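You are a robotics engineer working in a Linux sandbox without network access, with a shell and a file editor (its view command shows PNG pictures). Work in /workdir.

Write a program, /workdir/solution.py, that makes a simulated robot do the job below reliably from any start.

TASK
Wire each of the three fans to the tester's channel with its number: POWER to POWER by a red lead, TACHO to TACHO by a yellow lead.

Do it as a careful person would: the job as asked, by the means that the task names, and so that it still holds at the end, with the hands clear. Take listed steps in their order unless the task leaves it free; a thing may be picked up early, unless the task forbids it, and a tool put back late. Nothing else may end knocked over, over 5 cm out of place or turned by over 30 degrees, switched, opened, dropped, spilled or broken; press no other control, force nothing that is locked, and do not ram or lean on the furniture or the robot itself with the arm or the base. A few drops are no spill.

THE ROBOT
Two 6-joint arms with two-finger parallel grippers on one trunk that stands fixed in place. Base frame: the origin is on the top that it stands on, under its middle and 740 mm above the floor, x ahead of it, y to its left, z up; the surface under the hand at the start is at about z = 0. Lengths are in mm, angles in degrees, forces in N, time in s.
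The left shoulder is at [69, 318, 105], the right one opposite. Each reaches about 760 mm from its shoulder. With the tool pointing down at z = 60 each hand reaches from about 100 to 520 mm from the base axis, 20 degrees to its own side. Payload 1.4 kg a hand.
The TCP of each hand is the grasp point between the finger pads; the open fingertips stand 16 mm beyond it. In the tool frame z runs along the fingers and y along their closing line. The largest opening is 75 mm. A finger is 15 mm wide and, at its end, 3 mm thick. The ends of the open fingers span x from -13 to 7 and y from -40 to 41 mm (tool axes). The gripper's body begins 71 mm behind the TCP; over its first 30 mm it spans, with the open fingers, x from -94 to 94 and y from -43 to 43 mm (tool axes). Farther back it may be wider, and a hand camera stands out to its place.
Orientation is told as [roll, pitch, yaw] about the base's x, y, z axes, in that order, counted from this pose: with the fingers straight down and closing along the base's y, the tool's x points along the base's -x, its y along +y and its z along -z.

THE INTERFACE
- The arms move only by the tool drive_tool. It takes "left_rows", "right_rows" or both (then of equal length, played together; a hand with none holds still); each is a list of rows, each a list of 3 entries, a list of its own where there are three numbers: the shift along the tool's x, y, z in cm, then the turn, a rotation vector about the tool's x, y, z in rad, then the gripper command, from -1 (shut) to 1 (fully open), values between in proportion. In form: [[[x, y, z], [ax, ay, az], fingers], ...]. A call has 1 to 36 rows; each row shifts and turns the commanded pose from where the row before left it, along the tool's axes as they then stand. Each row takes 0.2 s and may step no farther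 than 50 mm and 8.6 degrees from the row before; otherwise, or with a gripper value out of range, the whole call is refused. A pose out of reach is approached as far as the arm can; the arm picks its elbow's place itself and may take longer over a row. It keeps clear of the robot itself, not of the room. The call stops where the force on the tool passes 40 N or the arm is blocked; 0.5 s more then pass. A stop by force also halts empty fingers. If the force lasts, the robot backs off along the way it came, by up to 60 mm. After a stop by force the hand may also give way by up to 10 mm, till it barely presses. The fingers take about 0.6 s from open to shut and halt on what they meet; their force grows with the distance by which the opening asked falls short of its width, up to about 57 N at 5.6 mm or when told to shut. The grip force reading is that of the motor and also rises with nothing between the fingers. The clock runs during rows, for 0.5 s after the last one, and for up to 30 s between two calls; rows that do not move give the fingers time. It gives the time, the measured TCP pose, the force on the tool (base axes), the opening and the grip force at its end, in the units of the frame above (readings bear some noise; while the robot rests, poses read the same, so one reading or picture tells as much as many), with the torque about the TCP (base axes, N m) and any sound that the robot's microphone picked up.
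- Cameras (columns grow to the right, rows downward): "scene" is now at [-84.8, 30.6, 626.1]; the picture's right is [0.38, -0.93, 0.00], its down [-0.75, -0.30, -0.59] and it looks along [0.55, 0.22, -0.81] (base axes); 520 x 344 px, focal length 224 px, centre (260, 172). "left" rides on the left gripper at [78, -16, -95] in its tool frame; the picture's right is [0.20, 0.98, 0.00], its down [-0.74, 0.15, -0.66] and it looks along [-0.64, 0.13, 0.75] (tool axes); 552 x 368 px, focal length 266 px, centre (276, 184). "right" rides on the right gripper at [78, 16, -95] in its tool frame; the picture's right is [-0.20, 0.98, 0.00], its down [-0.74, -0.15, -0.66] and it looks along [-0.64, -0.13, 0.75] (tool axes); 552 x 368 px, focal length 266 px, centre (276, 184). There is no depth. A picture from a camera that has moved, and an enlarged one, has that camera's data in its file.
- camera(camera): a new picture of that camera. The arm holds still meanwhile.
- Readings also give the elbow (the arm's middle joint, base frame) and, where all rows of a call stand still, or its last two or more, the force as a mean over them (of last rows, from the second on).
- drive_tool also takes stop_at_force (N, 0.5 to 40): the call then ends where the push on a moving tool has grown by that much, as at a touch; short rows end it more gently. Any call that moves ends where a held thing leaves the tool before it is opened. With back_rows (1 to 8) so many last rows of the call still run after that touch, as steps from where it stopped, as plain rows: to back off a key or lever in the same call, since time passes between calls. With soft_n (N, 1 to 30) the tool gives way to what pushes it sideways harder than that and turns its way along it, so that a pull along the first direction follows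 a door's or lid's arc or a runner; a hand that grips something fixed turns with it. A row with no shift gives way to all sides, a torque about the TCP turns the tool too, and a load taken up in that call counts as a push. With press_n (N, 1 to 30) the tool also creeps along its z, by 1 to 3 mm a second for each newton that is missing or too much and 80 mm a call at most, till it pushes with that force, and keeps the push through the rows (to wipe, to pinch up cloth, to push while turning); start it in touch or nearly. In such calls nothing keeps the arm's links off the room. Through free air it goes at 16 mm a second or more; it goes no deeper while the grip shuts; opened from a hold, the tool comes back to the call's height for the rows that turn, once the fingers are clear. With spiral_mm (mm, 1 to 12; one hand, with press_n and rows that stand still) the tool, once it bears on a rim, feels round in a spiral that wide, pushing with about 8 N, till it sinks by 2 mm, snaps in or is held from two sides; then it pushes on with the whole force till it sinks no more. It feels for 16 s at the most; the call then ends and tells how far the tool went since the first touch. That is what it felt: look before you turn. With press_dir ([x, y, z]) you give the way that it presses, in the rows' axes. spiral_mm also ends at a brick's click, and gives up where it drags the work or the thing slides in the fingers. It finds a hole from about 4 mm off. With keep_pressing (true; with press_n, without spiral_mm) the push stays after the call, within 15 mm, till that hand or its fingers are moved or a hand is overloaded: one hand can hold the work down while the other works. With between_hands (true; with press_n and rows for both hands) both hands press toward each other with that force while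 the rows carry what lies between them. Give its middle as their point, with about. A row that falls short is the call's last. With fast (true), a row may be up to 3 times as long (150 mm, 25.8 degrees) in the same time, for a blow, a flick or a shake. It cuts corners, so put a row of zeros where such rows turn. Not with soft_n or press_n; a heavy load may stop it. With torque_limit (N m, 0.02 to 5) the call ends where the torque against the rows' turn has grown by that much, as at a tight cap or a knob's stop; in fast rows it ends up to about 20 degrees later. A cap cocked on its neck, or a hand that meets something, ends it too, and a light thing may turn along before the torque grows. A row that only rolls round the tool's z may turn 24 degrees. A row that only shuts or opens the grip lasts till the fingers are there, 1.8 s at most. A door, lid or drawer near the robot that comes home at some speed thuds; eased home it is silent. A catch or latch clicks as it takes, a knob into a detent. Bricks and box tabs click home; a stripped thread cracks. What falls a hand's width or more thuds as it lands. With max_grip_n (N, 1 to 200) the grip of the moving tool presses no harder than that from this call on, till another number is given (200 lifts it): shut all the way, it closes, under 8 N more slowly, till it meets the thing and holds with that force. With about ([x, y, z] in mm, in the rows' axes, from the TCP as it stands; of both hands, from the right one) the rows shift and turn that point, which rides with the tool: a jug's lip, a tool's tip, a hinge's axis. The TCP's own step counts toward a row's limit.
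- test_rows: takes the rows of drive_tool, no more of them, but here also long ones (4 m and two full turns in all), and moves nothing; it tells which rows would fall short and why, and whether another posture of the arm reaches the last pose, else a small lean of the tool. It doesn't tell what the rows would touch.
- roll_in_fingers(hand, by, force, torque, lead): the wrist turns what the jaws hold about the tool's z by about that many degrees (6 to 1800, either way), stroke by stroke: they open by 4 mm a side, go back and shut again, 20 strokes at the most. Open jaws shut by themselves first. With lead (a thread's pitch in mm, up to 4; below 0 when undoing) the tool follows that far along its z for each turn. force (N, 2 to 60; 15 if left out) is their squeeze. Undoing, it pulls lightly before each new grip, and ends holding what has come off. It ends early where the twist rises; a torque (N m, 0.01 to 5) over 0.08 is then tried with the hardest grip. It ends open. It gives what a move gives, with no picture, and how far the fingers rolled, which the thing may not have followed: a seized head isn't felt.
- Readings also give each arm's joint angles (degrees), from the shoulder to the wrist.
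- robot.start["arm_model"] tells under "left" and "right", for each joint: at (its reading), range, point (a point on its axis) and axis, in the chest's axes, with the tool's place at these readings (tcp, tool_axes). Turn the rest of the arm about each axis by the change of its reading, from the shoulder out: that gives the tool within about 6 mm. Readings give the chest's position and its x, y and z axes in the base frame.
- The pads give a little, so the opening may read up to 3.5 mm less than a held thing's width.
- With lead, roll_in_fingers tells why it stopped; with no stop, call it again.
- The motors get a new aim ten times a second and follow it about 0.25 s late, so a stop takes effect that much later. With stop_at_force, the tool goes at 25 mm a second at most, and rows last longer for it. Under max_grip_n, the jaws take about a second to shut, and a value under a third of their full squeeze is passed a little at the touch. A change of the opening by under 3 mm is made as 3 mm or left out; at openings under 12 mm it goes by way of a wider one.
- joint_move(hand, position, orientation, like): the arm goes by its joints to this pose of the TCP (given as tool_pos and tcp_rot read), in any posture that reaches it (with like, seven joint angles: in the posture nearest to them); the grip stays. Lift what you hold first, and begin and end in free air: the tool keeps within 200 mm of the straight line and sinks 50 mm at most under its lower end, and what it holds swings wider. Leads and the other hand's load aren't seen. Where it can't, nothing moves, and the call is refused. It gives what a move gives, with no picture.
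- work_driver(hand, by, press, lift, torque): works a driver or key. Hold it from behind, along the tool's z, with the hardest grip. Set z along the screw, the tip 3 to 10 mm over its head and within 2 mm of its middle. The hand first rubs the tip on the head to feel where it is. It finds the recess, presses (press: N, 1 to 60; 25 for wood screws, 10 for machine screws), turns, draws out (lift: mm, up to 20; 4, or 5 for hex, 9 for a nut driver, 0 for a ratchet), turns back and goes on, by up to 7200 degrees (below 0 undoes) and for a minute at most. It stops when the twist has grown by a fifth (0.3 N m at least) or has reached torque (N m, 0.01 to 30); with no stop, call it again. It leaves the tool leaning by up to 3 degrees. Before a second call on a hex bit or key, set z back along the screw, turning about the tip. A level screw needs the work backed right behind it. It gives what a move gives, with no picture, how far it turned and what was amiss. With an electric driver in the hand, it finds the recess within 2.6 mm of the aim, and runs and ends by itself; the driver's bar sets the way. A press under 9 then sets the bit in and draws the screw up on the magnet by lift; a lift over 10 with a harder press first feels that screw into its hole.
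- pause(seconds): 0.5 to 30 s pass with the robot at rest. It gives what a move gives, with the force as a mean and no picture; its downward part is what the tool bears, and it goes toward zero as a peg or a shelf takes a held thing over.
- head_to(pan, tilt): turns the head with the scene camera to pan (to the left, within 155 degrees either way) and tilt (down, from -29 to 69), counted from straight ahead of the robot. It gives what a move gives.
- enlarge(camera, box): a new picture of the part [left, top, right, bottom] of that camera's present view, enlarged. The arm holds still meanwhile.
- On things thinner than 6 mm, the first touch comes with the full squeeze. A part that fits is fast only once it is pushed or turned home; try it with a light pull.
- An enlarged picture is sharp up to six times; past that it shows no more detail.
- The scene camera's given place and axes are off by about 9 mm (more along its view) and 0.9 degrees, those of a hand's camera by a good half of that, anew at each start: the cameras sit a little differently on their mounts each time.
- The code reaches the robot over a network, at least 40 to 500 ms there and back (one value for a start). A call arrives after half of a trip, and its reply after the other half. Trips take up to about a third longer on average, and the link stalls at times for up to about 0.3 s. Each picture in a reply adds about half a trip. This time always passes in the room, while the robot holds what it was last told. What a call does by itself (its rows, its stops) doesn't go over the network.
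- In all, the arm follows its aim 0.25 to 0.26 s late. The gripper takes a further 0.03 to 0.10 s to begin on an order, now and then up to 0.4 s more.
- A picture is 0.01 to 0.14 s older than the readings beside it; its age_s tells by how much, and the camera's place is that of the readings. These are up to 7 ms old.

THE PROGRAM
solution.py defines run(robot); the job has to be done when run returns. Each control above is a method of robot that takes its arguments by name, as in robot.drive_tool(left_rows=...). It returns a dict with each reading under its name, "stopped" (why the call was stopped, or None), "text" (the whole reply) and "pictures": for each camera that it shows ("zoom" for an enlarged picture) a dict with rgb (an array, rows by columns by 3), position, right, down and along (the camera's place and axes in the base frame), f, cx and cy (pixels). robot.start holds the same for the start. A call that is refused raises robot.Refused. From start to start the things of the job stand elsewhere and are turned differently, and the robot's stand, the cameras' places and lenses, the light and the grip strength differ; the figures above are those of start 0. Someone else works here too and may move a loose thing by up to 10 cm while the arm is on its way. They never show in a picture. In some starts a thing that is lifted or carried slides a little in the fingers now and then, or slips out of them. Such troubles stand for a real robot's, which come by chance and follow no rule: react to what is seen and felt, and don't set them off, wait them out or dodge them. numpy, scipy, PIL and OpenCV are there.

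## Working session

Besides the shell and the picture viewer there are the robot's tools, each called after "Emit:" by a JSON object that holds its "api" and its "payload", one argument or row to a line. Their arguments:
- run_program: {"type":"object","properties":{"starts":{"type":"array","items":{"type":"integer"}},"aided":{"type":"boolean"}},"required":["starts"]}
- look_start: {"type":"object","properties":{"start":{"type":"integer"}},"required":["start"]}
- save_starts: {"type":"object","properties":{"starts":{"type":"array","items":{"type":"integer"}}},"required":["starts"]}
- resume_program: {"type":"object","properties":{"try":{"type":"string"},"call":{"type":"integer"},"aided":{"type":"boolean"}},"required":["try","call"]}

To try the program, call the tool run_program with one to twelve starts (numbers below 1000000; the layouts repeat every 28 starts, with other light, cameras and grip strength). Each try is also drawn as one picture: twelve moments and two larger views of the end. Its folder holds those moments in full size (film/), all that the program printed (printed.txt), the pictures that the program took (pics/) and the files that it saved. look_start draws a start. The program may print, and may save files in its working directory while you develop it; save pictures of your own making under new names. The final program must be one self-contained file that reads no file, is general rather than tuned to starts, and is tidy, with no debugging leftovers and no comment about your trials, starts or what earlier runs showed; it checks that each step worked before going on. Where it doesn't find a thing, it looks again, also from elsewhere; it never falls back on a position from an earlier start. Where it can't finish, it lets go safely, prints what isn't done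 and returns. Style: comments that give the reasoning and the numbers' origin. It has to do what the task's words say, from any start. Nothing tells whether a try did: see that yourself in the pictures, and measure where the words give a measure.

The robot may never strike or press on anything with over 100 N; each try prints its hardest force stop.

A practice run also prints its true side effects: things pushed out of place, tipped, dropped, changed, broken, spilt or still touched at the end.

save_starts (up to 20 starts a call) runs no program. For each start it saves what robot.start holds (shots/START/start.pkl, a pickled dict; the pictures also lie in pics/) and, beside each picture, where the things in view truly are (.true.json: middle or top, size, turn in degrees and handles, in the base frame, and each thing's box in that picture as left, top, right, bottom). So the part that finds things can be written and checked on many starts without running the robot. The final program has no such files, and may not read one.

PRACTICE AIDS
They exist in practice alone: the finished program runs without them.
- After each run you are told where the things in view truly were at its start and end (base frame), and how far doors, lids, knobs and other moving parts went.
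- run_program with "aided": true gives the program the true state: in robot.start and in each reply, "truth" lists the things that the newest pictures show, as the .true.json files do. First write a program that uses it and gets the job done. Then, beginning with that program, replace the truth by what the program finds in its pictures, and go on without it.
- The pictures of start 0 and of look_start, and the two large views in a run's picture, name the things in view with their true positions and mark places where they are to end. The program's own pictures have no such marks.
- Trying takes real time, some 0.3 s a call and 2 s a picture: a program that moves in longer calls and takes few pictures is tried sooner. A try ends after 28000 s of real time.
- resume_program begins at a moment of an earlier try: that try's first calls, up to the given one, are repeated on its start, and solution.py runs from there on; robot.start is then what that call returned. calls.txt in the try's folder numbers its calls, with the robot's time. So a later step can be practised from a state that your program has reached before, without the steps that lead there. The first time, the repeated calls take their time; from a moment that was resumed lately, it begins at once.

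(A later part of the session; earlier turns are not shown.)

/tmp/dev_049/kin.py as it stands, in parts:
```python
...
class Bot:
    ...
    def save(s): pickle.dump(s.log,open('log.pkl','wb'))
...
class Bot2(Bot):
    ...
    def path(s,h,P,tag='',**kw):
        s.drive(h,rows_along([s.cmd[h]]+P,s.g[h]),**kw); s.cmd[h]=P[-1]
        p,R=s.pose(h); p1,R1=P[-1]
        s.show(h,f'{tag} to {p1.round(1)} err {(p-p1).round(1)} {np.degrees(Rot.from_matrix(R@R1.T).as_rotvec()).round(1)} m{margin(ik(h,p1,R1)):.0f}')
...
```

Emit:
{"api": "run_program", "payload": {
  "starts": [1000,1001,1002,1003,1004,1005,1006,1007,1008,1009,1010,1011]
}}

```text
start 1000: the program ran to its end; ended at 1302 s after 670 calls; force stops 0; side effects: none; picture: runs/050_start1000/film.png
truly, at the start (base frame, mm): red test lead middle [284.0, 83.0, 3.0]; red plug middle [205.0, 17.0, 7.0], turned -115.0 degrees; red plug middle [244.0, -12.0, 7.0], turned -116.0 degrees; red test lead middle [316.0, -610.0, 5.0]; red plug middle [303.0, -511.0, 7.0], turned -15.0 degrees; red plug middle [351.0, -511.0, 7.0], turned 24.0 degrees; red test lead middle [526.0, 59.0, 3.0]; red plug middle [467.0, -26.0, 7.0], turned -101.0 degrees; red plug middle [512.0, -43.0, 7.0], turned -101.0 degrees; yellow test lead middle [250.0, -644.0, 4.0]; yellow plug middle [176.0, -565.0, 7.0], turned 28.0 degrees; yellow plug middle [219.0, -548.0, 7.0], turned -56.0 degrees; yellow test lead middle [314.0, 10.0, 3.0]; yellow plug middle [300.0, -97.0, 7.0], turned 61.0 degrees; yellow plug middle [341.0, -72.0, 7.0], turned -126.0 degrees; yellow test lead middle [509.0, -720.0, 3.0]
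truly, at the end (base frame, mm): red test lead middle [369.0, -259.0, 71.0]; red plug middle [277.0, -279.0, 59.0], turned -19.0 degrees; red test lead middle [366.0, -383.0, 77.0]; red test lead middle [376.0, -151.0, 81.0]; red plug middle [418.0, -144.0, 60.0], turned 152.0 degrees; red plug middle [276.0, -179.0, 60.0], turned -89.0 degrees; yellow test lead middle [369.0, -352.0, 69.0]; yellow plug middle [417.0, -331.0, 57.0], turned 30.0 degrees; yellow test lead middle [366.0, -187.0, 73.0]; yellow plug middle [417.0, -196.0, 57.0], turned 153.0 degrees; yellow plug middle [277.0, -231.0, 57.0], turned 0.0 degrees; yellow test lead middle [377.0, -459.0, 80.0]; yellow plug middle [417.0, -466.0, 57.0], turned 29.0 degrees; yellow plug middle [277.0, -431.0, 57.0], turned -90.0 degrees
red lead 3: the arm was stopped on its way
All twelve plugs have snapped home.

start 1001: the program ran to its end; ended at 1610 s after 788 calls; force stops 0; side effects: none; picture: runs/050_start1001/film.png
truly, at the start (base frame, mm): red test lead middle [195.0, 570.0, 3.0]; red plug middle [135.0, 485.0, 7.0], turned -102.0 degrees; red plug middle [180.0, 468.0, 7.0], turned -101.0 degrees; red test lead middle [276.0, -130.0, 3.0]; red plug middle [274.0, -27.0, 7.0], turned -98.0 degrees; red plug middle [321.0, -37.0, 7.0], turned -85.0 degrees; red test lead middle [438.0, 537.0, 4.0]; red plug middle [434.0, 437.0, 7.0], turned -44.0 degrees; red plug middle [478.0, 440.0, 7.0], turned 50.0 degrees; yellow test lead middle [120.0, -64.0, 3.0]; yellow plug middle [139.0, 40.0, 7.0], turned -112.0 degrees; yellow plug middle [183.0, 20.0, 7.0], turned -119.0 degrees; yellow test lead middle [377.0, 532.0, 4.0]; yellow plug middle [319.0, 445.0, 7.0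], turned 166.0 degrees; yellow plug middle [362.0, 426.0, 7.0], turned -144.0 degrees; yellow test lead middle [420.0, -246.0, 3.0]
truly, at the end (base frame, mm): red test lead middle [368.0, 243.0, 71.0]; red plug middle [416.0, 221.0, 60.0], turned 150.0 degrees; red plug middle [276.0, 221.0, 60.0], turned -1.0 degrees; red test lead middle [371.0, 79.0, 75.0]; red plug middle [418.0, 86.0, 60.0], turned 29.0 degrees; red plug middle [277.0, 121.0, 59.0], turned 179.0 degrees; red test lead middle [362.0, 310.0, 125.0]; red plug middle [418.0, 356.0, 60.0], turned 61.0 degrees; yellow test lead middle [372.0, 127.0, 96.0]; yellow plug middle [277.0, 169.0, 57.0], turned -1.0 degrees; yellow plug middle [417.0, 169.0, 57.0], turned 28.0 degrees; yellow test lead middle [371.0, 313.0, 73.0]; yellow plug middle [417.0, 304.0, 57.0], turned 150.0 degrees; yellow plug middle [277.0, 269.0, 57.0], turned 10.0 degrees; yellow test lead middle [357.0, 38.0, 74.0]; yellow plug middle [417.0, 34.0, 57.0], turned 28.0 degrees
red lead 1: the red plug isn't where it was seen
red lead 1: missed the red plug
red lead 1: the red plug isn't where it was seen
red lead 1: the red plug isn't where it was seen
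red lead 1: the red plug isn't where it was seen
red lead 1: the red plug isn't where it was seen
red lead 1: no way to grip the red plug
All twelve plugs have snapped home.

start 1002: the program ran to its end; ended at 1427 s after 735 calls; force stops 0; side effects: none; picture: runs/050_start1002/film.png
truly, at the start (base frame, mm): red test lead middle [141.0, 518.0, 3.0]; red plug middle [198.0, 432.0, 7.0], turned -59.0 degrees; red test lead middle [397.0, -184.0, 3.0]; red plug middle [374.0, -84.0, 7.0], turned -86.0 degrees; red plug middle [422.0, -83.0, 7.0], turned -73.0 degrees; red test lead middle [587.0, 493.0, 3.0]; yellow test lead middle [280.0, -135.0, 3.0]; yellow plug middle [211.0, -55.0, 7.0], turned -61.0 degrees; yellow plug middle [254.0, -33.0, 7.0], turned -68.0 degrees; yellow test lead middle [369.0, 532.0, 3.0]; yellow plug middle [304.0, 449.0, 7.0], turned -109.0 degrees; yellow plug middle [347.0, 429.0, 7.0], turned -125.0 degrees; yellow test lead middle [568.0, -125.0, 3.0]; yellow plug middle [513.0, -35.0, 7.0], turned -70.0 degrees; yellow plug middle [559.0, -20.0, 7.0], turned -77.0 degrees; blue run-in bench bin middle [705.0, -225.0, 50.0], turned -88.0 degrees
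truly, at the end (base frame, mm): red test lead middle [366.0, 244.0, 70.0]; red plug middle [417.0, 221.0, 60.0], turned 151.0 degrees; red plug middle [277.0, 221.0, 60.0], turned -1.0 degrees; red test lead middle [373.0, 80.0, 75.0]; red plug middle [417.0, 87.0, 60.0], turned 29.0 degrees; red plug middle [278.0, 121.0, 60.0], turned 179.0 degrees; red test lead middle [366.0, 356.0, 64.0]; red plug middle [277.0, 321.0, 59.0], turned 60.0 degrees; red plug middle [417.0, 356.0, 59.0], turned 151.0 degrees; yellow test lead middle [372.0, 147.0, 76.0]; yellow plug middle [417.0, 169.0, 58.0], turned 27.0 degrees; yellow plug middle [277.0, 169.0, 57.0], turned 180.0 degrees; yellow test lead middle [372.0, 310.0, 74.0]; yellow plug middle [417.0, 304.0, 57.0], turned 150.0 degrees; yellow plug middle [277.0, 269.0, 57.0], turned 10.0 degrees; yellow test lead middle [373.0, 28.0, 77.0]
All twelve plugs have snapped home.

start 1003: the program ran to its end; ended at 1357 s after 666 calls; force stops 0; side effects: none; picture: runs/050_start1003/film.png
truly, at the start (base frame, mm): red test lead middle [318.0, 77.0, 3.0]; red plug middle [263.0, -13.0, 7.0], turned 4.0 degrees; red plug middle [310.0, -25.0, 7.0], turned -90.0 degrees; red test lead middle [357.0, -716.0, 3.0]; red plug middle [337.0, -615.0, 7.0], turned -88.0 degrees; red plug middle [385.0, -617.0, 7.0], turned -75.0 degrees; red test lead middle [424.0, 50.0, 3.0]; red plug middle [464.0, -45.0, 7.0], turned -54.0 degrees; red plug middle [503.0, -16.0, 7.0], turned -12.0 degrees; yellow test lead middle [248.0, -704.0, 3.0]; yellow plug middle [225.0, -601.0, 7.0], turned -89.0 degrees; yellow plug middle [273.0, -602.0, 7.0], turned -97.0 degrees; yellow test lead middle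 [373.0, 105.0, 6.0]; yellow plug middle [351.0, 1.0, 7.0], turned -89.0 degrees; yellow plug middle [398.0, 2.0, 7.0], turned -95.0 degrees; yellow test lead middle [520.0, -668.0, 3.0]
truly, at the end (base frame, mm): red test lead middle [370.0, -257.0, 75.0]; red plug middle [416.0, -279.0, 60.0], turned 150.0 degrees; red test lead middle [374.0, -419.0, 75.0]; red plug middle [417.0, -414.0, 60.0], turned 31.0 degrees; red test lead middle [370.0, -143.0, 70.0]; red plug middle [418.0, -144.0, 60.0], turned 151.0 degrees; red plug middle [276.0, -179.0, 60.0], turned -89.0 degrees; yellow test lead middle [374.0, -190.0, 75.0]; yellow plug middle [417.0, -196.0, 57.0], turned 150.0 degrees; yellow plug middle [417.0, -466.0, 57.0], turned 28.0 degrees
yellow lead 3: missed the yellow cord
All twelve plugs have snapped home.

start 1004: the program ran to its end; ended at 1331 s after 728 calls; force stops 0; side effects: none; picture: runs/050_start1004/film.png
truly, at the start (base frame, mm): red test lead middle [217.0, 586.0, 3.0]; red plug middle [199.0, 484.0, 7.0], turned -76.0 degrees; red test lead middle [373.0, -136.0, 3.0]; red plug middle [337.0, -39.0, 7.0], turned -76.0 degrees; red plug middle [385.0, -33.0, 7.0], turned -74.0 degrees; red test lead middle [574.0, 531.0, 3.0]; red plug middle [510.0, 449.0, 7.0], turned -104.0 degrees; yellow test lead middle [220.0, -98.0, 3.0]; yellow plug middle [181.0, 0.0, 7.0], turned -80.0 degrees; yellow plug middle [229.0, 7.0, 7.0], turned -87.0 degrees; yellow test lead middle [419.0, 556.0, 3.0]; yellow plug middle [376.0, 459.0, 7.0], turned -96.0 degrees; yellow plug middle [423.0, 450.0, 7.0], turned -111.0 degrees; yellow test lead middle [590.0, -131.0, 3.0]; yellow plug middle [553.0,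 -32.0, 7.0], turned 97.0 degrees; yellow plug middle [600.0, -26.0, 7.0], turned -89.0 degrees
truly, at the end (base frame, mm): red test lead middle [368.0, 242.0, 71.0]; red plug middle [417.0, 221.0, 60.0], turned 150.0 degrees; red plug middle [277.0, 221.0, 60.0], turned -1.0 degrees; red test lead middle [371.0, 80.0, 75.0]; red plug middle [417.0, 86.0, 60.0], turned 29.0 degrees; red plug middle [278.0, 121.0, 60.0], turned 178.0 degrees; red test lead middle [377.0, 351.0, 78.0]; red plug middle [418.0, 356.0, 60.0], turned 151.0 degrees; red plug middle [276.0, 321.0, 60.0], turned -71.0 degrees; yellow test lead middle [370.0, 149.0, 72.0]; yellow plug middle [417.0, 169.0, 57.0], turned 29.0 degrees; yellow plug middle [277.0, 169.0, 57.0], turned 180.0 degrees; yellow test lead middle [375.0, 306.0, 76.0]; yellow plug middle [417.0, 304.0, 57.0], turned 149.0 degrees; yellow plug middle [277.0, 269.0, 57.0], turned 0.0 degrees; yellow test lead middle [378.0, 66.0, 85.0]
All twelve plugs have snapped home.

start 1005: the program ran to its end; ended at 1784 s after 779 calls; force stops 0; side effects: none; picture: runs/050_start1005/film.png
truly, at the start (base frame, mm): red test lead middle [174.0, 442.0, 3.0]; red plug middle [178.0, 338.0, 7.0], turned -64.0 degrees; red plug middle [224.0, 352.0, 7.0], turned -104.0 degrees; red test lead middle [393.0, -180.0, 3.0]; red plug middle [350.0, -86.0, 7.0], turned -75.0 degrees; red plug middle [397.0, -76.0, 7.0], turned -62.0 degrees; yellow test lead middle [299.0, -125.0, 3.0]; yellow plug middle [265.0, -25.0, 7.0], turned -83.0 degrees; yellow plug middle [313.0, -21.0, 7.0], turned -90.0 degrees; yellow test lead middle [424.0, 559.0, 3.0]; yellow plug middle [374.0, 465.0, 7.0], turned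 -99.0 degrees; yellow plug middle [420.0, 453.0, 7.0], turned -115.0 degrees; yellow test lead middle [483.0, -129.0, 3.0]; yellow plug middle [482.0, -23.0, 7.0], turned 77.0 degrees; yellow plug middle [529.0, -34.0, 7.0], turned 77.0 degrees; blue run-in bench bin middle [705.0, -225.0, 50.0], turned -88.0 degrees
truly, at the end (base frame, mm): red test lead middle [368.0, 242.0, 71.0]; red plug middle [416.0, 221.0, 60.0], turned 150.0 degrees; red plug middle [277.0, 221.0, 59.0], turned 0.0 degrees; red test lead middle [372.0, 83.0, 77.0]; red plug middle [277.0, 121.0, 60.0], turned 179.0 degrees; red test lead middle [354.0, 358.0, 77.0]; red plug middle [277.0, 321.0, 59.0], turned 0.0 degrees; red plug middle [417.0, 356.0, 60.0], turned -29.0 degrees; yellow test lead middle [371.0, 149.0, 73.0]; yellow plug middle [277.0, 169.0, 57.0], turned 180.0 degrees; yellow test lead middle [375.0, 307.0, 75.0]; yellow plug middle [417.0, 304.0, 57.0], turned 151.0 degrees; yellow plug middle [277.0, 269.0, 57.0], turned 1.0 degrees; yellow test lead middle [358.0, 58.0, 69.0]; yellow plug middle [277.0, 69.0, 57.0], turned -1.0 degrees
red lead 1: missed the red cord
red lead 1: the arm was stopped
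red lead 1: the red cord isn't where it was expected
red lead 1: the arm was stopped on its way
yellow lead 3: missed the yellow plug
All twelve plugs have snapped home.

start 1006: the program ran to its end; ended at 2120 s after 999 calls; force stops 1, the hardest at 40 N; side effects: none; picture: runs/050_start1006/film.png
truly, at the start (base frame, mm): red test lead middle [274.0, 566.0, 3.0]; red plug middle [208.0, 491.0, 7.0], turned -122.0 degrees; red plug middle [247.0, 463.0, 7.0], turned 75.0 degrees; red test lead middle [401.0, -212.0, 3.0]; red plug middle [375.0, -112.0, 7.0], turned -85.0 degrees; red plug middle [423.0, -111.0, 7.0], turned -72.0 degrees; red test lead middle [597.0, 484.0, 3.0]; yellow test lead middle [196.0, -170.0, 3.0]; yellow plug middle [193.0, -65.0, 7.0], turned -100.0 degrees; yellow plug middle [240.0, -75.0, 7.0], turned -107.0 degrees; yellow test lead middle [330.0, 570.0, 5.0]; yellow plug middle [303.0, 467.0, 7.0], turned -47.0 degrees; yellow plug middle [349.0, 467.0, 7.0], turned -20.0 degrees; yellow test lead middle [531.0, -162.0, 3.0]; yellow plug middle [477.0, -71.0, 7.0], turned -71.0 degrees; yellow plug middle [523.0, -57.0, 7.0], turned -78.0 degrees
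truly, at the end (base frame, mm): red test lead middle [368.0, 251.0, 78.0]; red plug middle [416.0, 221.0, 60.0], turned 150.0 degrees; red plug middle [276.0, 221.0, 60.0], turned -1.0 degrees; red test lead middle [374.0, 74.0, 89.0]; red plug middle [277.0, 121.0, 60.0], turned -1.0 degrees; red plug middle [417.0, 86.0, 59.0], turned 28.0 degrees; red test lead middle [381.0, 349.0, 82.0]; red plug middle [418.0, 356.0, 60.0], turned -119.0 degrees; red plug middle [276.0, 321.0, 60.0], turned -109.0 degrees; yellow test lead middle [372.0, 142.0, 79.0]; yellow plug middle [417.0, 169.0, 57.0], turned 28.0 degrees; yellow plug middle [277.0, 169.0, 57.0], turned 179.0 degrees; yellow test lead middle [373.0, 310.0, 74.0]; yellow plug middle [417.0, 304.0, 57.0], turned 150.0 degrees; yellow plug middle [277.0, 269.0, 57.0], turned 1.0 degrees; yellow test lead middle [354.0, 78.0, 69.0]
red lead 1: the arm was stopped
yellow lead 3: missed the yellow plug
yellow lead 3: lost sight of the yellow plug in the fingers
All twelve plugs have snapped home.

start 1007: the program ran to its end; ended at 1409 s after 721 calls; force stops 1, the hardest at 40 N; side effects: none; picture: runs/050_start1007/film.png
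truly, at the start (base frame, mm): red test lead middle [268.0, 594.0, 3.0]; red plug middle [222.0, 502.0, 7.0], turned -93.0 degrees; red plug middle [269.0, 491.0, 7.0], turned -24.0 degrees; red test lead middle [378.0, -217.0, 3.0]; red plug middle [361.0, -115.0, 7.0], turned -90.0 degrees; red plug middle [409.0, -118.0, 7.0], turned -77.0 degrees; red test lead middle [409.0, 590.0, 3.0]; red plug middle [445.0, 493.0, 7.0], turned -46.0 degrees; red plug middle [485.0, 520.0, 7.0], turned -45.0 degrees; yellow test lead middle [257.0, -151.0, 3.0]; yellow plug middle [271.0, -46.0, 7.0], turned -110.0 degrees; yellow plug middle [316.0, -64.0, 7.0], turned -117.0 degrees; yellow test lead middle [300.0, 509.0, 8.0]; yellow plug middle [303.0, 404.0, 7.0], turned -70.0 degrees; yellow plug middle [349.0, 417.0, 7.0], turned 89.0 degrees; yellow test lead middle [582.0, -147.0, 3.0]
truly, at the end (base frame, mm): red test lead middle [368.0, 253.0, 84.0]; red plug middle [416.0, 221.0, 60.0], turned 151.0 degrees; red plug middle [277.0, 221.0, 60.0], turned -1.0 degrees; red test lead middle [372.0, 80.0, 75.0]; red plug middle [417.0, 87.0, 60.0], turned 29.0 degrees; red plug middle [277.0, 121.0, 60.0], turned 179.0 degrees; red test lead middle [371.0, 358.0, 72.0]; red plug middle [418.0, 356.0, 60.0], turned 151.0 degrees; yellow test lead middle [370.0, 146.0, 74.0]; yellow plug middle [417.0, 169.0, 57.0], turned 29.0 degrees; yellow plug middle [277.0, 169.0, 57.0], turned 179.0 degrees; yellow test lead middle [378.0, 302.0, 77.0]; yellow plug middle [417.0, 304.0, 57.0], turned 149.0 degrees; yellow plug middle [277.0, 269.0, 57.0], turned 0.0 degrees; yellow test lead middle [377.0, 58.0, 86.0]; yellow plug middle [417.0, 34.0, 57.0], turned 6.0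 degrees
All twelve plugs have snapped home.

start 1008: the program ran to its end; ended at 1422 s after 654 calls; force stops 0; side effects: none; picture: runs/050_start1008/film.png
truly, at the start (base frame, mm): red test lead middle [261.0, 489.0, 3.0]; red plug middle [183.0, 420.0, 7.0], turned -115.0 degrees; red plug middle [223.0, 393.0, 7.0], turned -114.0 degrees; red test lead middle [355.0, -164.0, 3.0]; red plug middle [345.0, -62.0, 7.0], turned -94.0 degrees; red plug middle [393.0, -68.0, 7.0], turned -81.0 degrees; red test lead middle [441.0, 520.0, 4.0]; red plug middle [475.0, 422.0, 7.0], turned -154.0 degrees; yellow test lead middle [178.0, -107.0, 3.0]; yellow plug middle [184.0, -2.0, 7.0], turned -105.0 degrees; yellow plug middle [230.0, -16.0, 7.0], turned -113.0 degrees; yellow test lead middle [424.0, 562.0, 4.0]; yellow plug middle [364.0, 476.0, 7.0], turned -108.0 degrees; yellow plug middle [412.0, 455.0, 7.0], turned -38.0 degrees; yellow test lead middle [468.0, -138.0, 3.0]; yellow plug middle [477.0, -33.0, 7.0], turned 72.0 degrees
truly, at the end (base frame, mm): red test lead middle [368.0, 243.0, 70.0]; red plug middle [277.0, 221.0, 59.0], turned -1.0 degrees; red test lead middle [372.0, 79.0, 73.0]; red plug middle [417.0, 86.0, 59.0], turned 28.0 degrees; red plug middle [278.0, 121.0, 60.0], turned 178.0 degrees; red test lead middle [366.0, 362.0, 88.0]; red plug middle [418.0, 356.0, 60.0], turned -30.0 degrees; yellow test lead middle [369.0, 149.0, 72.0]; yellow plug middle [417.0, 169.0, 57.0], turned 49.0 degrees; yellow plug middle [277.0, 169.0, 57.0], turned 179.0 degrees; yellow test lead middle [370.0, 313.0, 74.0]; yellow plug middle [277.0, 269.0, 57.0], turned 9.0 degrees; yellow test lead middle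 [357.0, 42.0, 79.0]; yellow plug middle [417.0, 34.0, 58.0], turned 112.0 degrees; yellow plug middle [277.0, 69.0, 57.0], turned -91.0 degrees
All twelve plugs have snapped home.

start 1009: the program ran to its end; ended at 1276 s after 685 calls; force stops 0; side effects: none; picture: runs/050_start1009/film.png
truly, at the start (base frame, mm): red test lead middle [283.0, 603.0, 3.0]; red plug middle [263.0, 501.0, 7.0], turned -77.0 degrees; red plug middle [311.0, 503.0, 7.0], turned -77.0 degrees; red test lead middle [428.0, -173.0, 3.0]; red plug middle [371.0, -88.0, 7.0], turned -71.0 degrees; red plug middle [416.0, -71.0, 7.0], turned -31.0 degrees; red test lead middle [523.0, 589.0, 3.0]; red plug middle [498.0, 488.0, 7.0], turned -80.0 degrees; red plug middle [546.0, 488.0, 7.0], turned -80.0 degrees; yellow test lead middle [205.0, -162.0, 3.0]; yellow plug middle [202.0, -57.0, 7.0], turned -100.0 degrees; yellow plug middle [249.0, -67.0, 7.0], turned -107.0 degrees; yellow test lead middle [404.0, 528.0, 3.0]; yellow plug middle [376.0, 426.0, 7.0], turned -87.0 degrees; yellow plug middle [424.0, 424.0, 7.0], turned 88.0 degrees; yellow test lead middle [486.0, -129.0, 3.0]
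truly, at the end (base frame, mm): red test lead middle [369.0, 243.0, 73.0]; red plug middle [417.0, 221.0, 60.0], turned 150.0 degrees; red plug middle [277.0, 221.0, 60.0], turned -1.0 degrees; red test lead middle [371.0, 80.0, 75.0]; red plug middle [417.0, 86.0, 60.0], turned 27.0 degrees; red plug middle [277.0, 121.0, 59.0], turned 179.0 degrees; red test lead middle [376.0, 353.0, 76.0]; red plug middle [418.0, 356.0, 60.0], turned 151.0 degrees; yellow test lead middle [369.0, 149.0, 72.0]; yellow plug middle [417.0, 169.0, 57.0], turned 50.0 degrees; yellow plug middle [277.0, 169.0, 57.0], turned 180.0 degrees; yellow test lead middle [374.0, 309.0, 75.0]; yellow plug middle [417.0, 304.0, 57.0], turned 150.0 degrees; yellow plug middle [277.0, 269.0, 57.0], turned 0.0 degrees; yellow test lead middle [363.0, 56.0, 91.0]; yellow plug middle [417.0, 34.0, 57.0], turned 27.0 degrees
red lead 1: missed the red plug
yellow lead 3: missed the yellow plug
All twelve plugs have snapped home.

start 1010: the program ran to its end; ended at 1477 s after 692 calls; force stops 0; side effects: none; picture: runs/050_start1010/film.png
truly, at the start (base frame, mm): red test lead middle [278.0, 516.0, 3.0]; red plug middle [242.0, 419.0, 7.0], turned -87.0 degrees; red plug middle [290.0, 413.0, 7.0], turned -86.0 degrees; red test lead middle [418.0, -211.0, 3.0]; red plug middle [376.0, -117.0, 7.0], turned -75.0 degrees; red plug middle [424.0, -108.0, 7.0], turned -62.0 degrees; red test lead middle [491.0, 561.0, 3.0]; red plug middle [435.0, 474.0, 7.0], turned -99.0 degrees; red plug middle [480.0, 458.0, 7.0], turned -98.0 degrees; yellow test lead middle [235.0, -179.0, 3.0]; yellow plug middle [201.0, -79.0, 7.0], turned -82.0 degrees; yellow plug middle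 [248.0, -74.0, 7.0], turned -90.0 degrees; yellow test lead middle [327.0, 603.0, 3.0]; yellow plug middle [340.0, 498.0, 7.0], turned -64.0 degrees; yellow plug middle [385.0, 514.0, 7.0], turned -79.0 degrees; yellow test lead middle [597.0, -138.0, 3.0]
truly, at the end (base frame, mm): red test lead middle [369.0, 243.0, 72.0]; red plug middle [417.0, 221.0, 60.0], turned 151.0 degrees; red plug middle [277.0, 221.0, 59.0], turned 0.0 degrees; red test lead middle [355.0, 109.0, 70.0]; red plug middle [417.0, 87.0, 60.0], turned 28.0 degrees; red plug middle [277.0, 121.0, 59.0], turned -1.0 degrees; red test lead middle [377.0, 351.0, 78.0]; red plug middle [417.0, 356.0, 59.0], turned 151.0 degrees; red plug middle [277.0, 321.0, 60.0], turned -70.0 degrees; yellow test lead middle [373.0, 152.0, 72.0]; yellow plug middle [417.0, 169.0, 57.0], turned 30.0 degrees; yellow plug middle [277.0, 169.0, 57.0], turned -179.0 degrees; yellow test lead middle [374.0, 309.0, 75.0]; yellow plug middle [417.0, 304.0, 57.0], turned 150.0 degrees; yellow plug middle [277.0, 269.0, 57.0], turned 1.0 degrees; yellow test lead middle [354.0, 33.0, 99.0]
yellow lead 3: missed the yellow plug
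All twelve plugs have snapped home.

start 1011: the program ran to its end; ended at 1315 s after 701 calls; force stops 0; side effects: none; picture: runs/050_start1011/film.png
truly, at the start (base frame, mm): red test lead middle [216.0, 22.0, 3.0]; red plug middle [198.0, -80.0, 7.0], turned -76.0 degrees; red plug middle [246.0, -77.0, 7.0], turned -76.0 degrees; red test lead middle [371.0, -676.0, 3.0]; red plug middle [373.0, -573.0, 7.0], turned -101.0 degrees; red plug middle [420.0, -585.0, 7.0], turned -88.0 degrees; red test lead middle [587.0, -13.0, 3.0]; yellow test lead middle [237.0, -688.0, 3.0]; yellow plug middle [225.0, -584.0, 7.0], turned -95.0 degrees; yellow plug middle [273.0, -590.0, 7.0], turned -103.0 degrees; yellow test lead middle [377.0, -16.0, 3.0]; yellow plug middle [301.0, -89.0, 7.0], turned -117.0 degrees; yellow plug middle [341.0, -115.0, 7.0], turned -133.0 degrees; yellow test lead middle [505.0, -668.0, 3.0]; yellow plug middle [463.0, -571.0, 7.0], turned -78.0 degrees; yellow plug middle [510.0, -563.0, 7.0], turned -86.0 degrees
truly, at the end (base frame, mm): red test lead middle [370.0, -259.0, 71.0]; red test lead middle [373.0, -420.0, 74.0]; red plug middle [417.0, -414.0, 60.0], turned 29.0 degrees; red test lead middle [369.0, -137.0, 74.0]; red plug middle [276.0, -179.0, 60.0], turned -179.0 degrees; red plug middle [418.0, -144.0, 60.0], turned -29.0 degrees; yellow test lead middle [373.0, -191.0, 74.0]; yellow plug middle [417.0, -196.0, 57.0], turned 151.0 degrees; yellow test lead middle [374.0, -464.0, 73.0]; yellow plug middle [417.0, -466.0, 57.0], turned 29.0 degrees
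red lead 1: missed the red cord
red lead 1: the arm was stopped
red lead 1: missed the red cord
All twelve plugs have snapped home.
```

```bash
cd /workdir; cp solution.py /tmp/solution_050.py; ls runs/050_start1000 runs/050_start1000/film; python3 -c "
from PIL import Image
im=Image.open('runs/050_start1000/film.png'); print(im.size)
import glob
for f in sorted(glob.glob('runs/050_start1000/film/*')):
    try: print(f, Image.open(f).size)
    except Exception as e: print(f)
"
```

```text
runs/050_start1000:
calls.txt
film
film.png
pics
printed.txt
solution.py

runs/050_start1000/film:
00_0s.png
01_49s.png
02_91s.png
03_140s.png
04_211s.png
05_296s.png
06_460s.png
07_635s.png
08_833s.png
09_975s.png
10_1142s.png
11_1302s.png
(1280, 1000)
runs/050_start1000/film/00_0s.png (640, 400)
runs/050_start1000/film/01_49s.png (640, 400)
runs/050_start1000/film/02_91s.png (640, 400)
runs/050_start1000/film/03_140s.png (640, 400)
runs/050_start1000/film/04_211s.png (640, 400)
runs/050_start1000/film/05_296s.png (640, 400)
runs/050_start1000/film/06_460s.png (640, 400)
runs/050_start1000/film/07_635s.png (640, 400)
runs/050_start1000/film/08_833s.png (640, 400)
runs/050_start1000/film/09_975s.png (640, 400)
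runs/050_start1000/film/10_1142s.png (640, 400)
runs/050_start1000/film/11_1302s.png (640, 400)
```

View /workdir/runs/050_start1000/film.png

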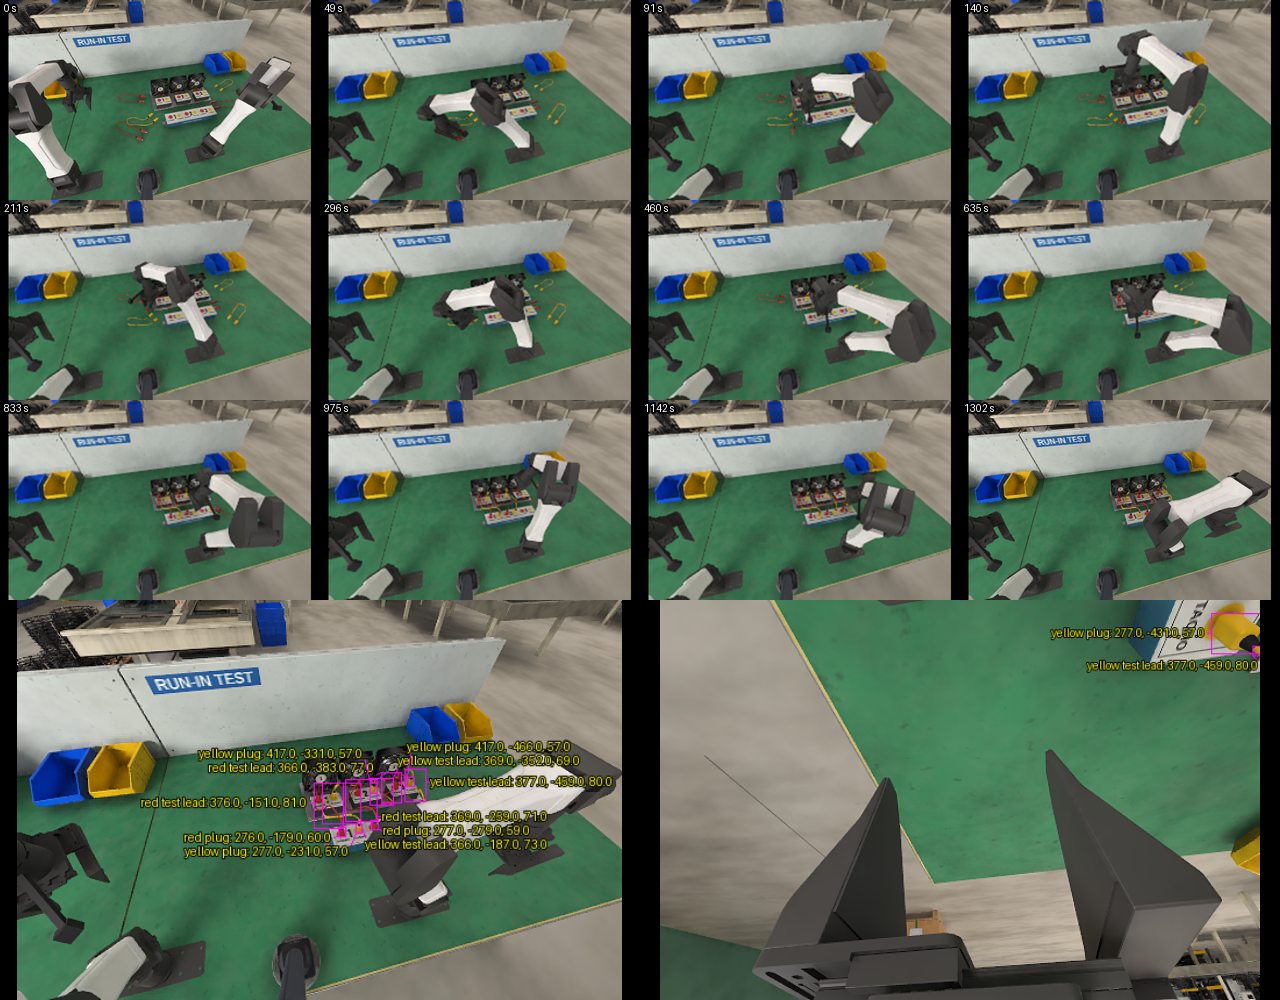

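```bash
cd /workdir; ls runs/050_start1000/pics | tail -40 | tr '\n' ' '; echo; tail -32 runs/050_start1000/calls.txt | cut -c1-140
```

```text
695_right.json 695_right.png 697_right.json 697_right.png 699_right.json 699_right.png 701_right.json 701_right.png 703_right.json 703_right.png 709_right.json 709_right.png 710_zoom.json 710_zoom.png 711_zoom.json 711_zoom.png 712_zoom.json 712_zoom.png 713_zoom.json 713_zoom.png 714_zoom.json 714_zoom.png 715_zoom.json 715_zoom.png 716_zoom.json 716_zoom.png 718_right.json 718_right.png 719_zoom.json 719_zoom.png 720_zoom.json 720_zoom.png 721_zoom.json 721_zoom.png 722_zoom.json 722_zoom.png 724_right.json 724_right.png 725_zoom.json 725_zoom.png 
639 1253.7 s camera
640 1255.8 s drive_tool
641 1255.9 s camera
642 1257.5 s drive_tool
643 1257.6 s camera
644 1259.3 s drive_tool
645 1259.5 s camera
646 1264.1 s drive_tool
647 1264.3 s camera
648 1265.6 s drive_tool
649 1269.1 s drive_tool
650 1270.8 s joint_move
651 1277.2 s drive_tool
652 1277.4 s camera
653 1277.8 s enlarge
654 1278.1 s enlarge
655 1278.4 s enlarge
656 1278.7 s enlarge
657 1279.0 s enlarge
658 1279.3 s enlarge
659 1279.6 s enlarge
660 1285.0 s drive_tool
661 1285.1 s camera
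662 1285.6 s enlarge
663 1285.9 s enlarge
664 1286.2 s enlarge
665 1286.5 s enlarge
666 1290.9 s drive_tool
667 1291.1 s camera
668 1291.4 s enlarge
669 1296.3 s drive_tool
670 1302.0 s drive_tool
```

```bash
cd /workdir; cat > endviews.py <<'EOF'
"""The last wide pictures that were followed by enlargements (the final inspection), per start."""
import sys, glob, os
from PIL import Image, ImageDraw
run = sys.argv[1]; starts = sys.argv[2:]
rows = []
for s in starts:
    d = f'runs/{run}_start{s}/pics'
    fs = sorted(glob.glob(d + '/*.png'), key=lambda f: int(os.path.basename(f).split('_')[0]))
    wides = []
    for a, b in zip(fs[::-1][1:], fs[::-1]):
        if 'zoom' not in a and 'zoom' in b:
            wides.append(a)
        if 'zoom' not in a and 'zoom' not in b and wides:
            break
    rows.append((s, wides[::-1][:3]))
W, H = 552, 368
im = Image.new('RGB', (3 * W, len(rows) * H))
dr = ImageDraw.Draw(im)
for i, (s, ws) in enumerate(rows):
    for j, f in enumerate(ws):
        im.paste(Image.open(f).convert('RGB').resize((W, H)), (j * W, i * H))
        dr.text((j * W + 4, i * H + 4), f'{s} {os.path.basename(f)}', fill=(255, 255, 255))
im.save('view/a.png')
EOF
python3 endviews.py 050 1000 1001 1002 1003
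```

```text
(no output)
```

View /workdir/view/a.png

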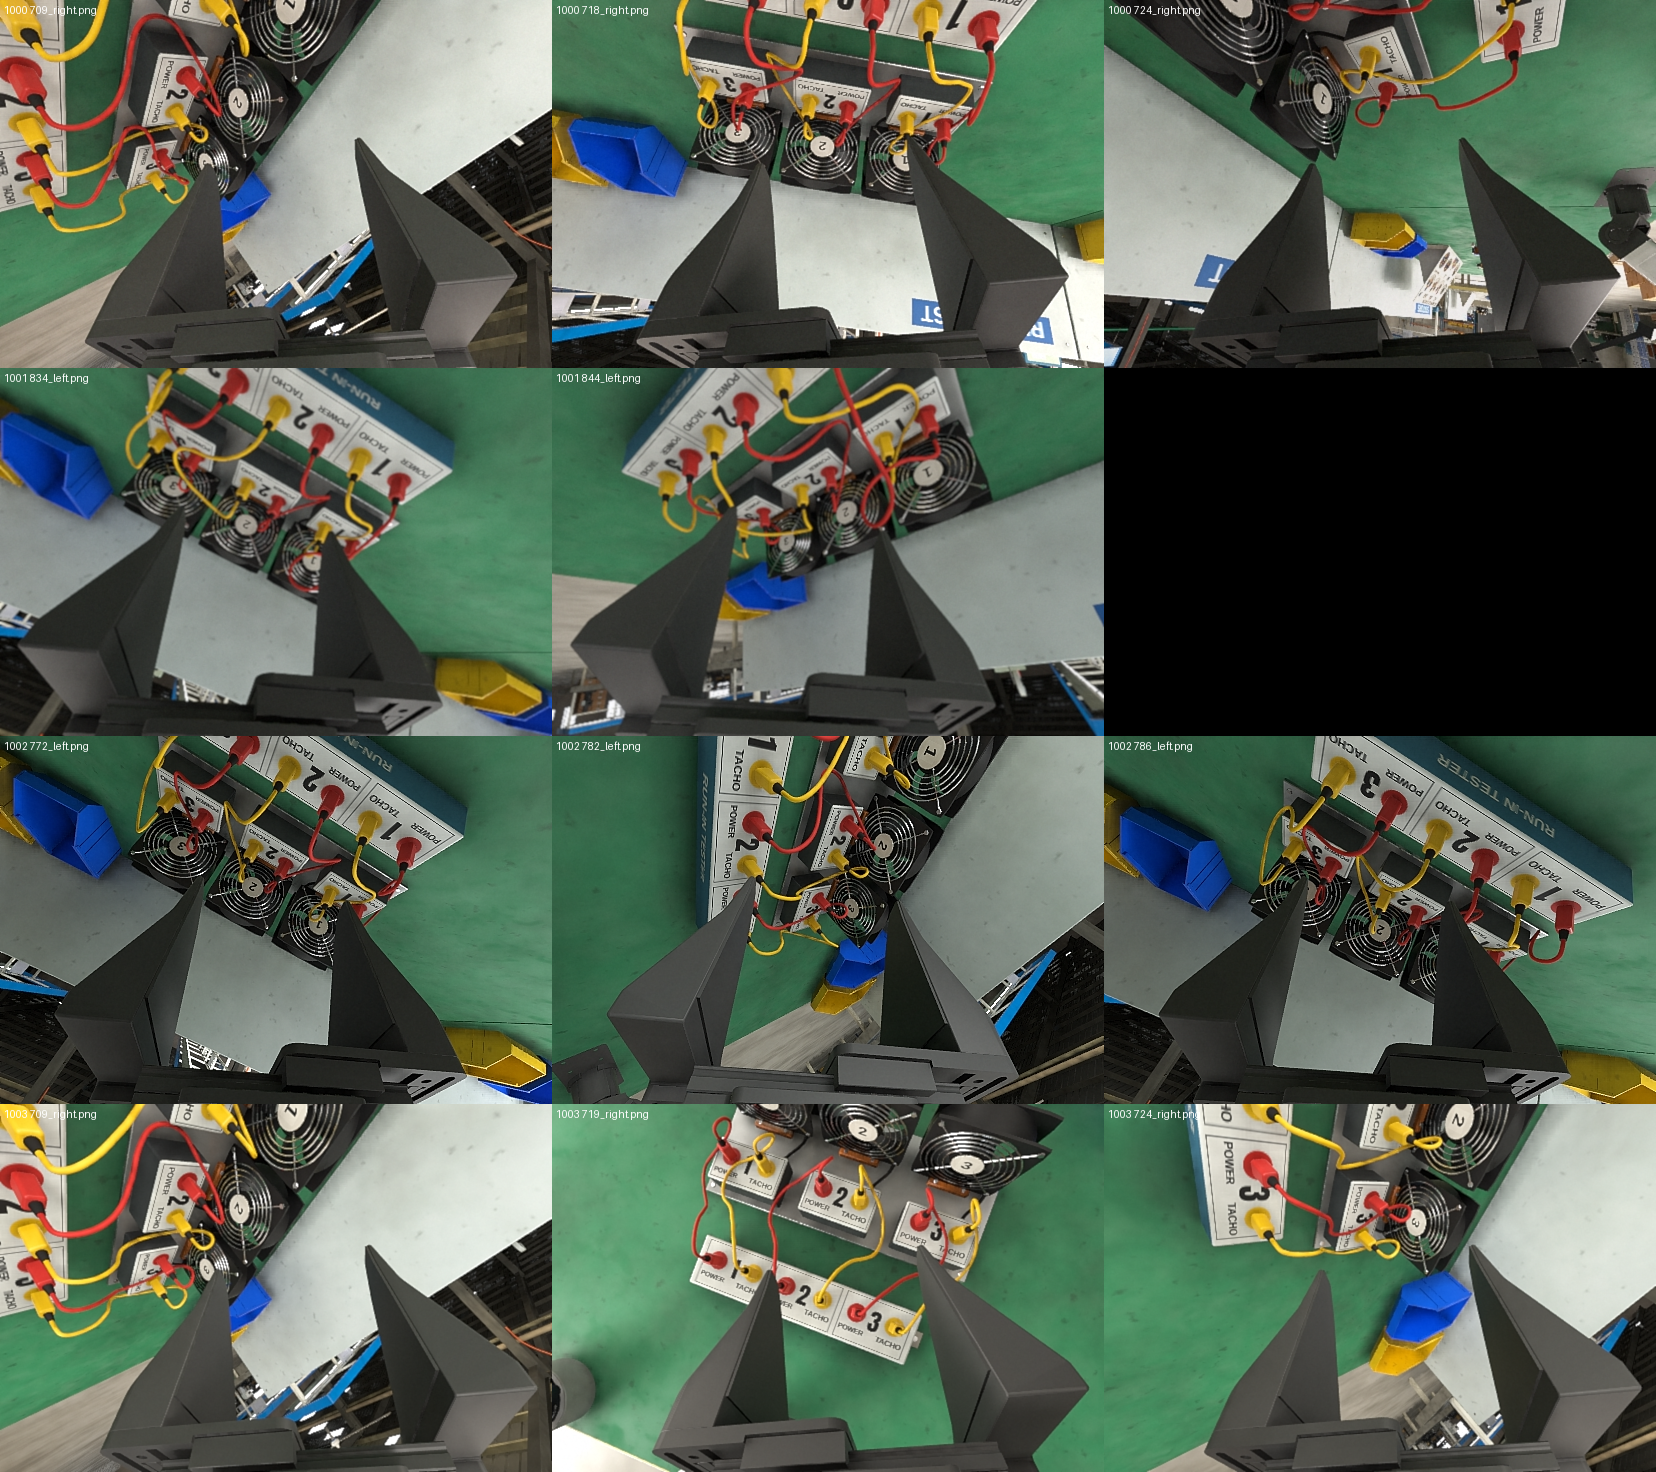

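```bash
cd /workdir; python3 endviews.py 050 1004 1005 1006 1007; cp view/a.png view/b.png; python3 endviews.py 050 1008 1009 1010 1011
```

```text
(no output)
```

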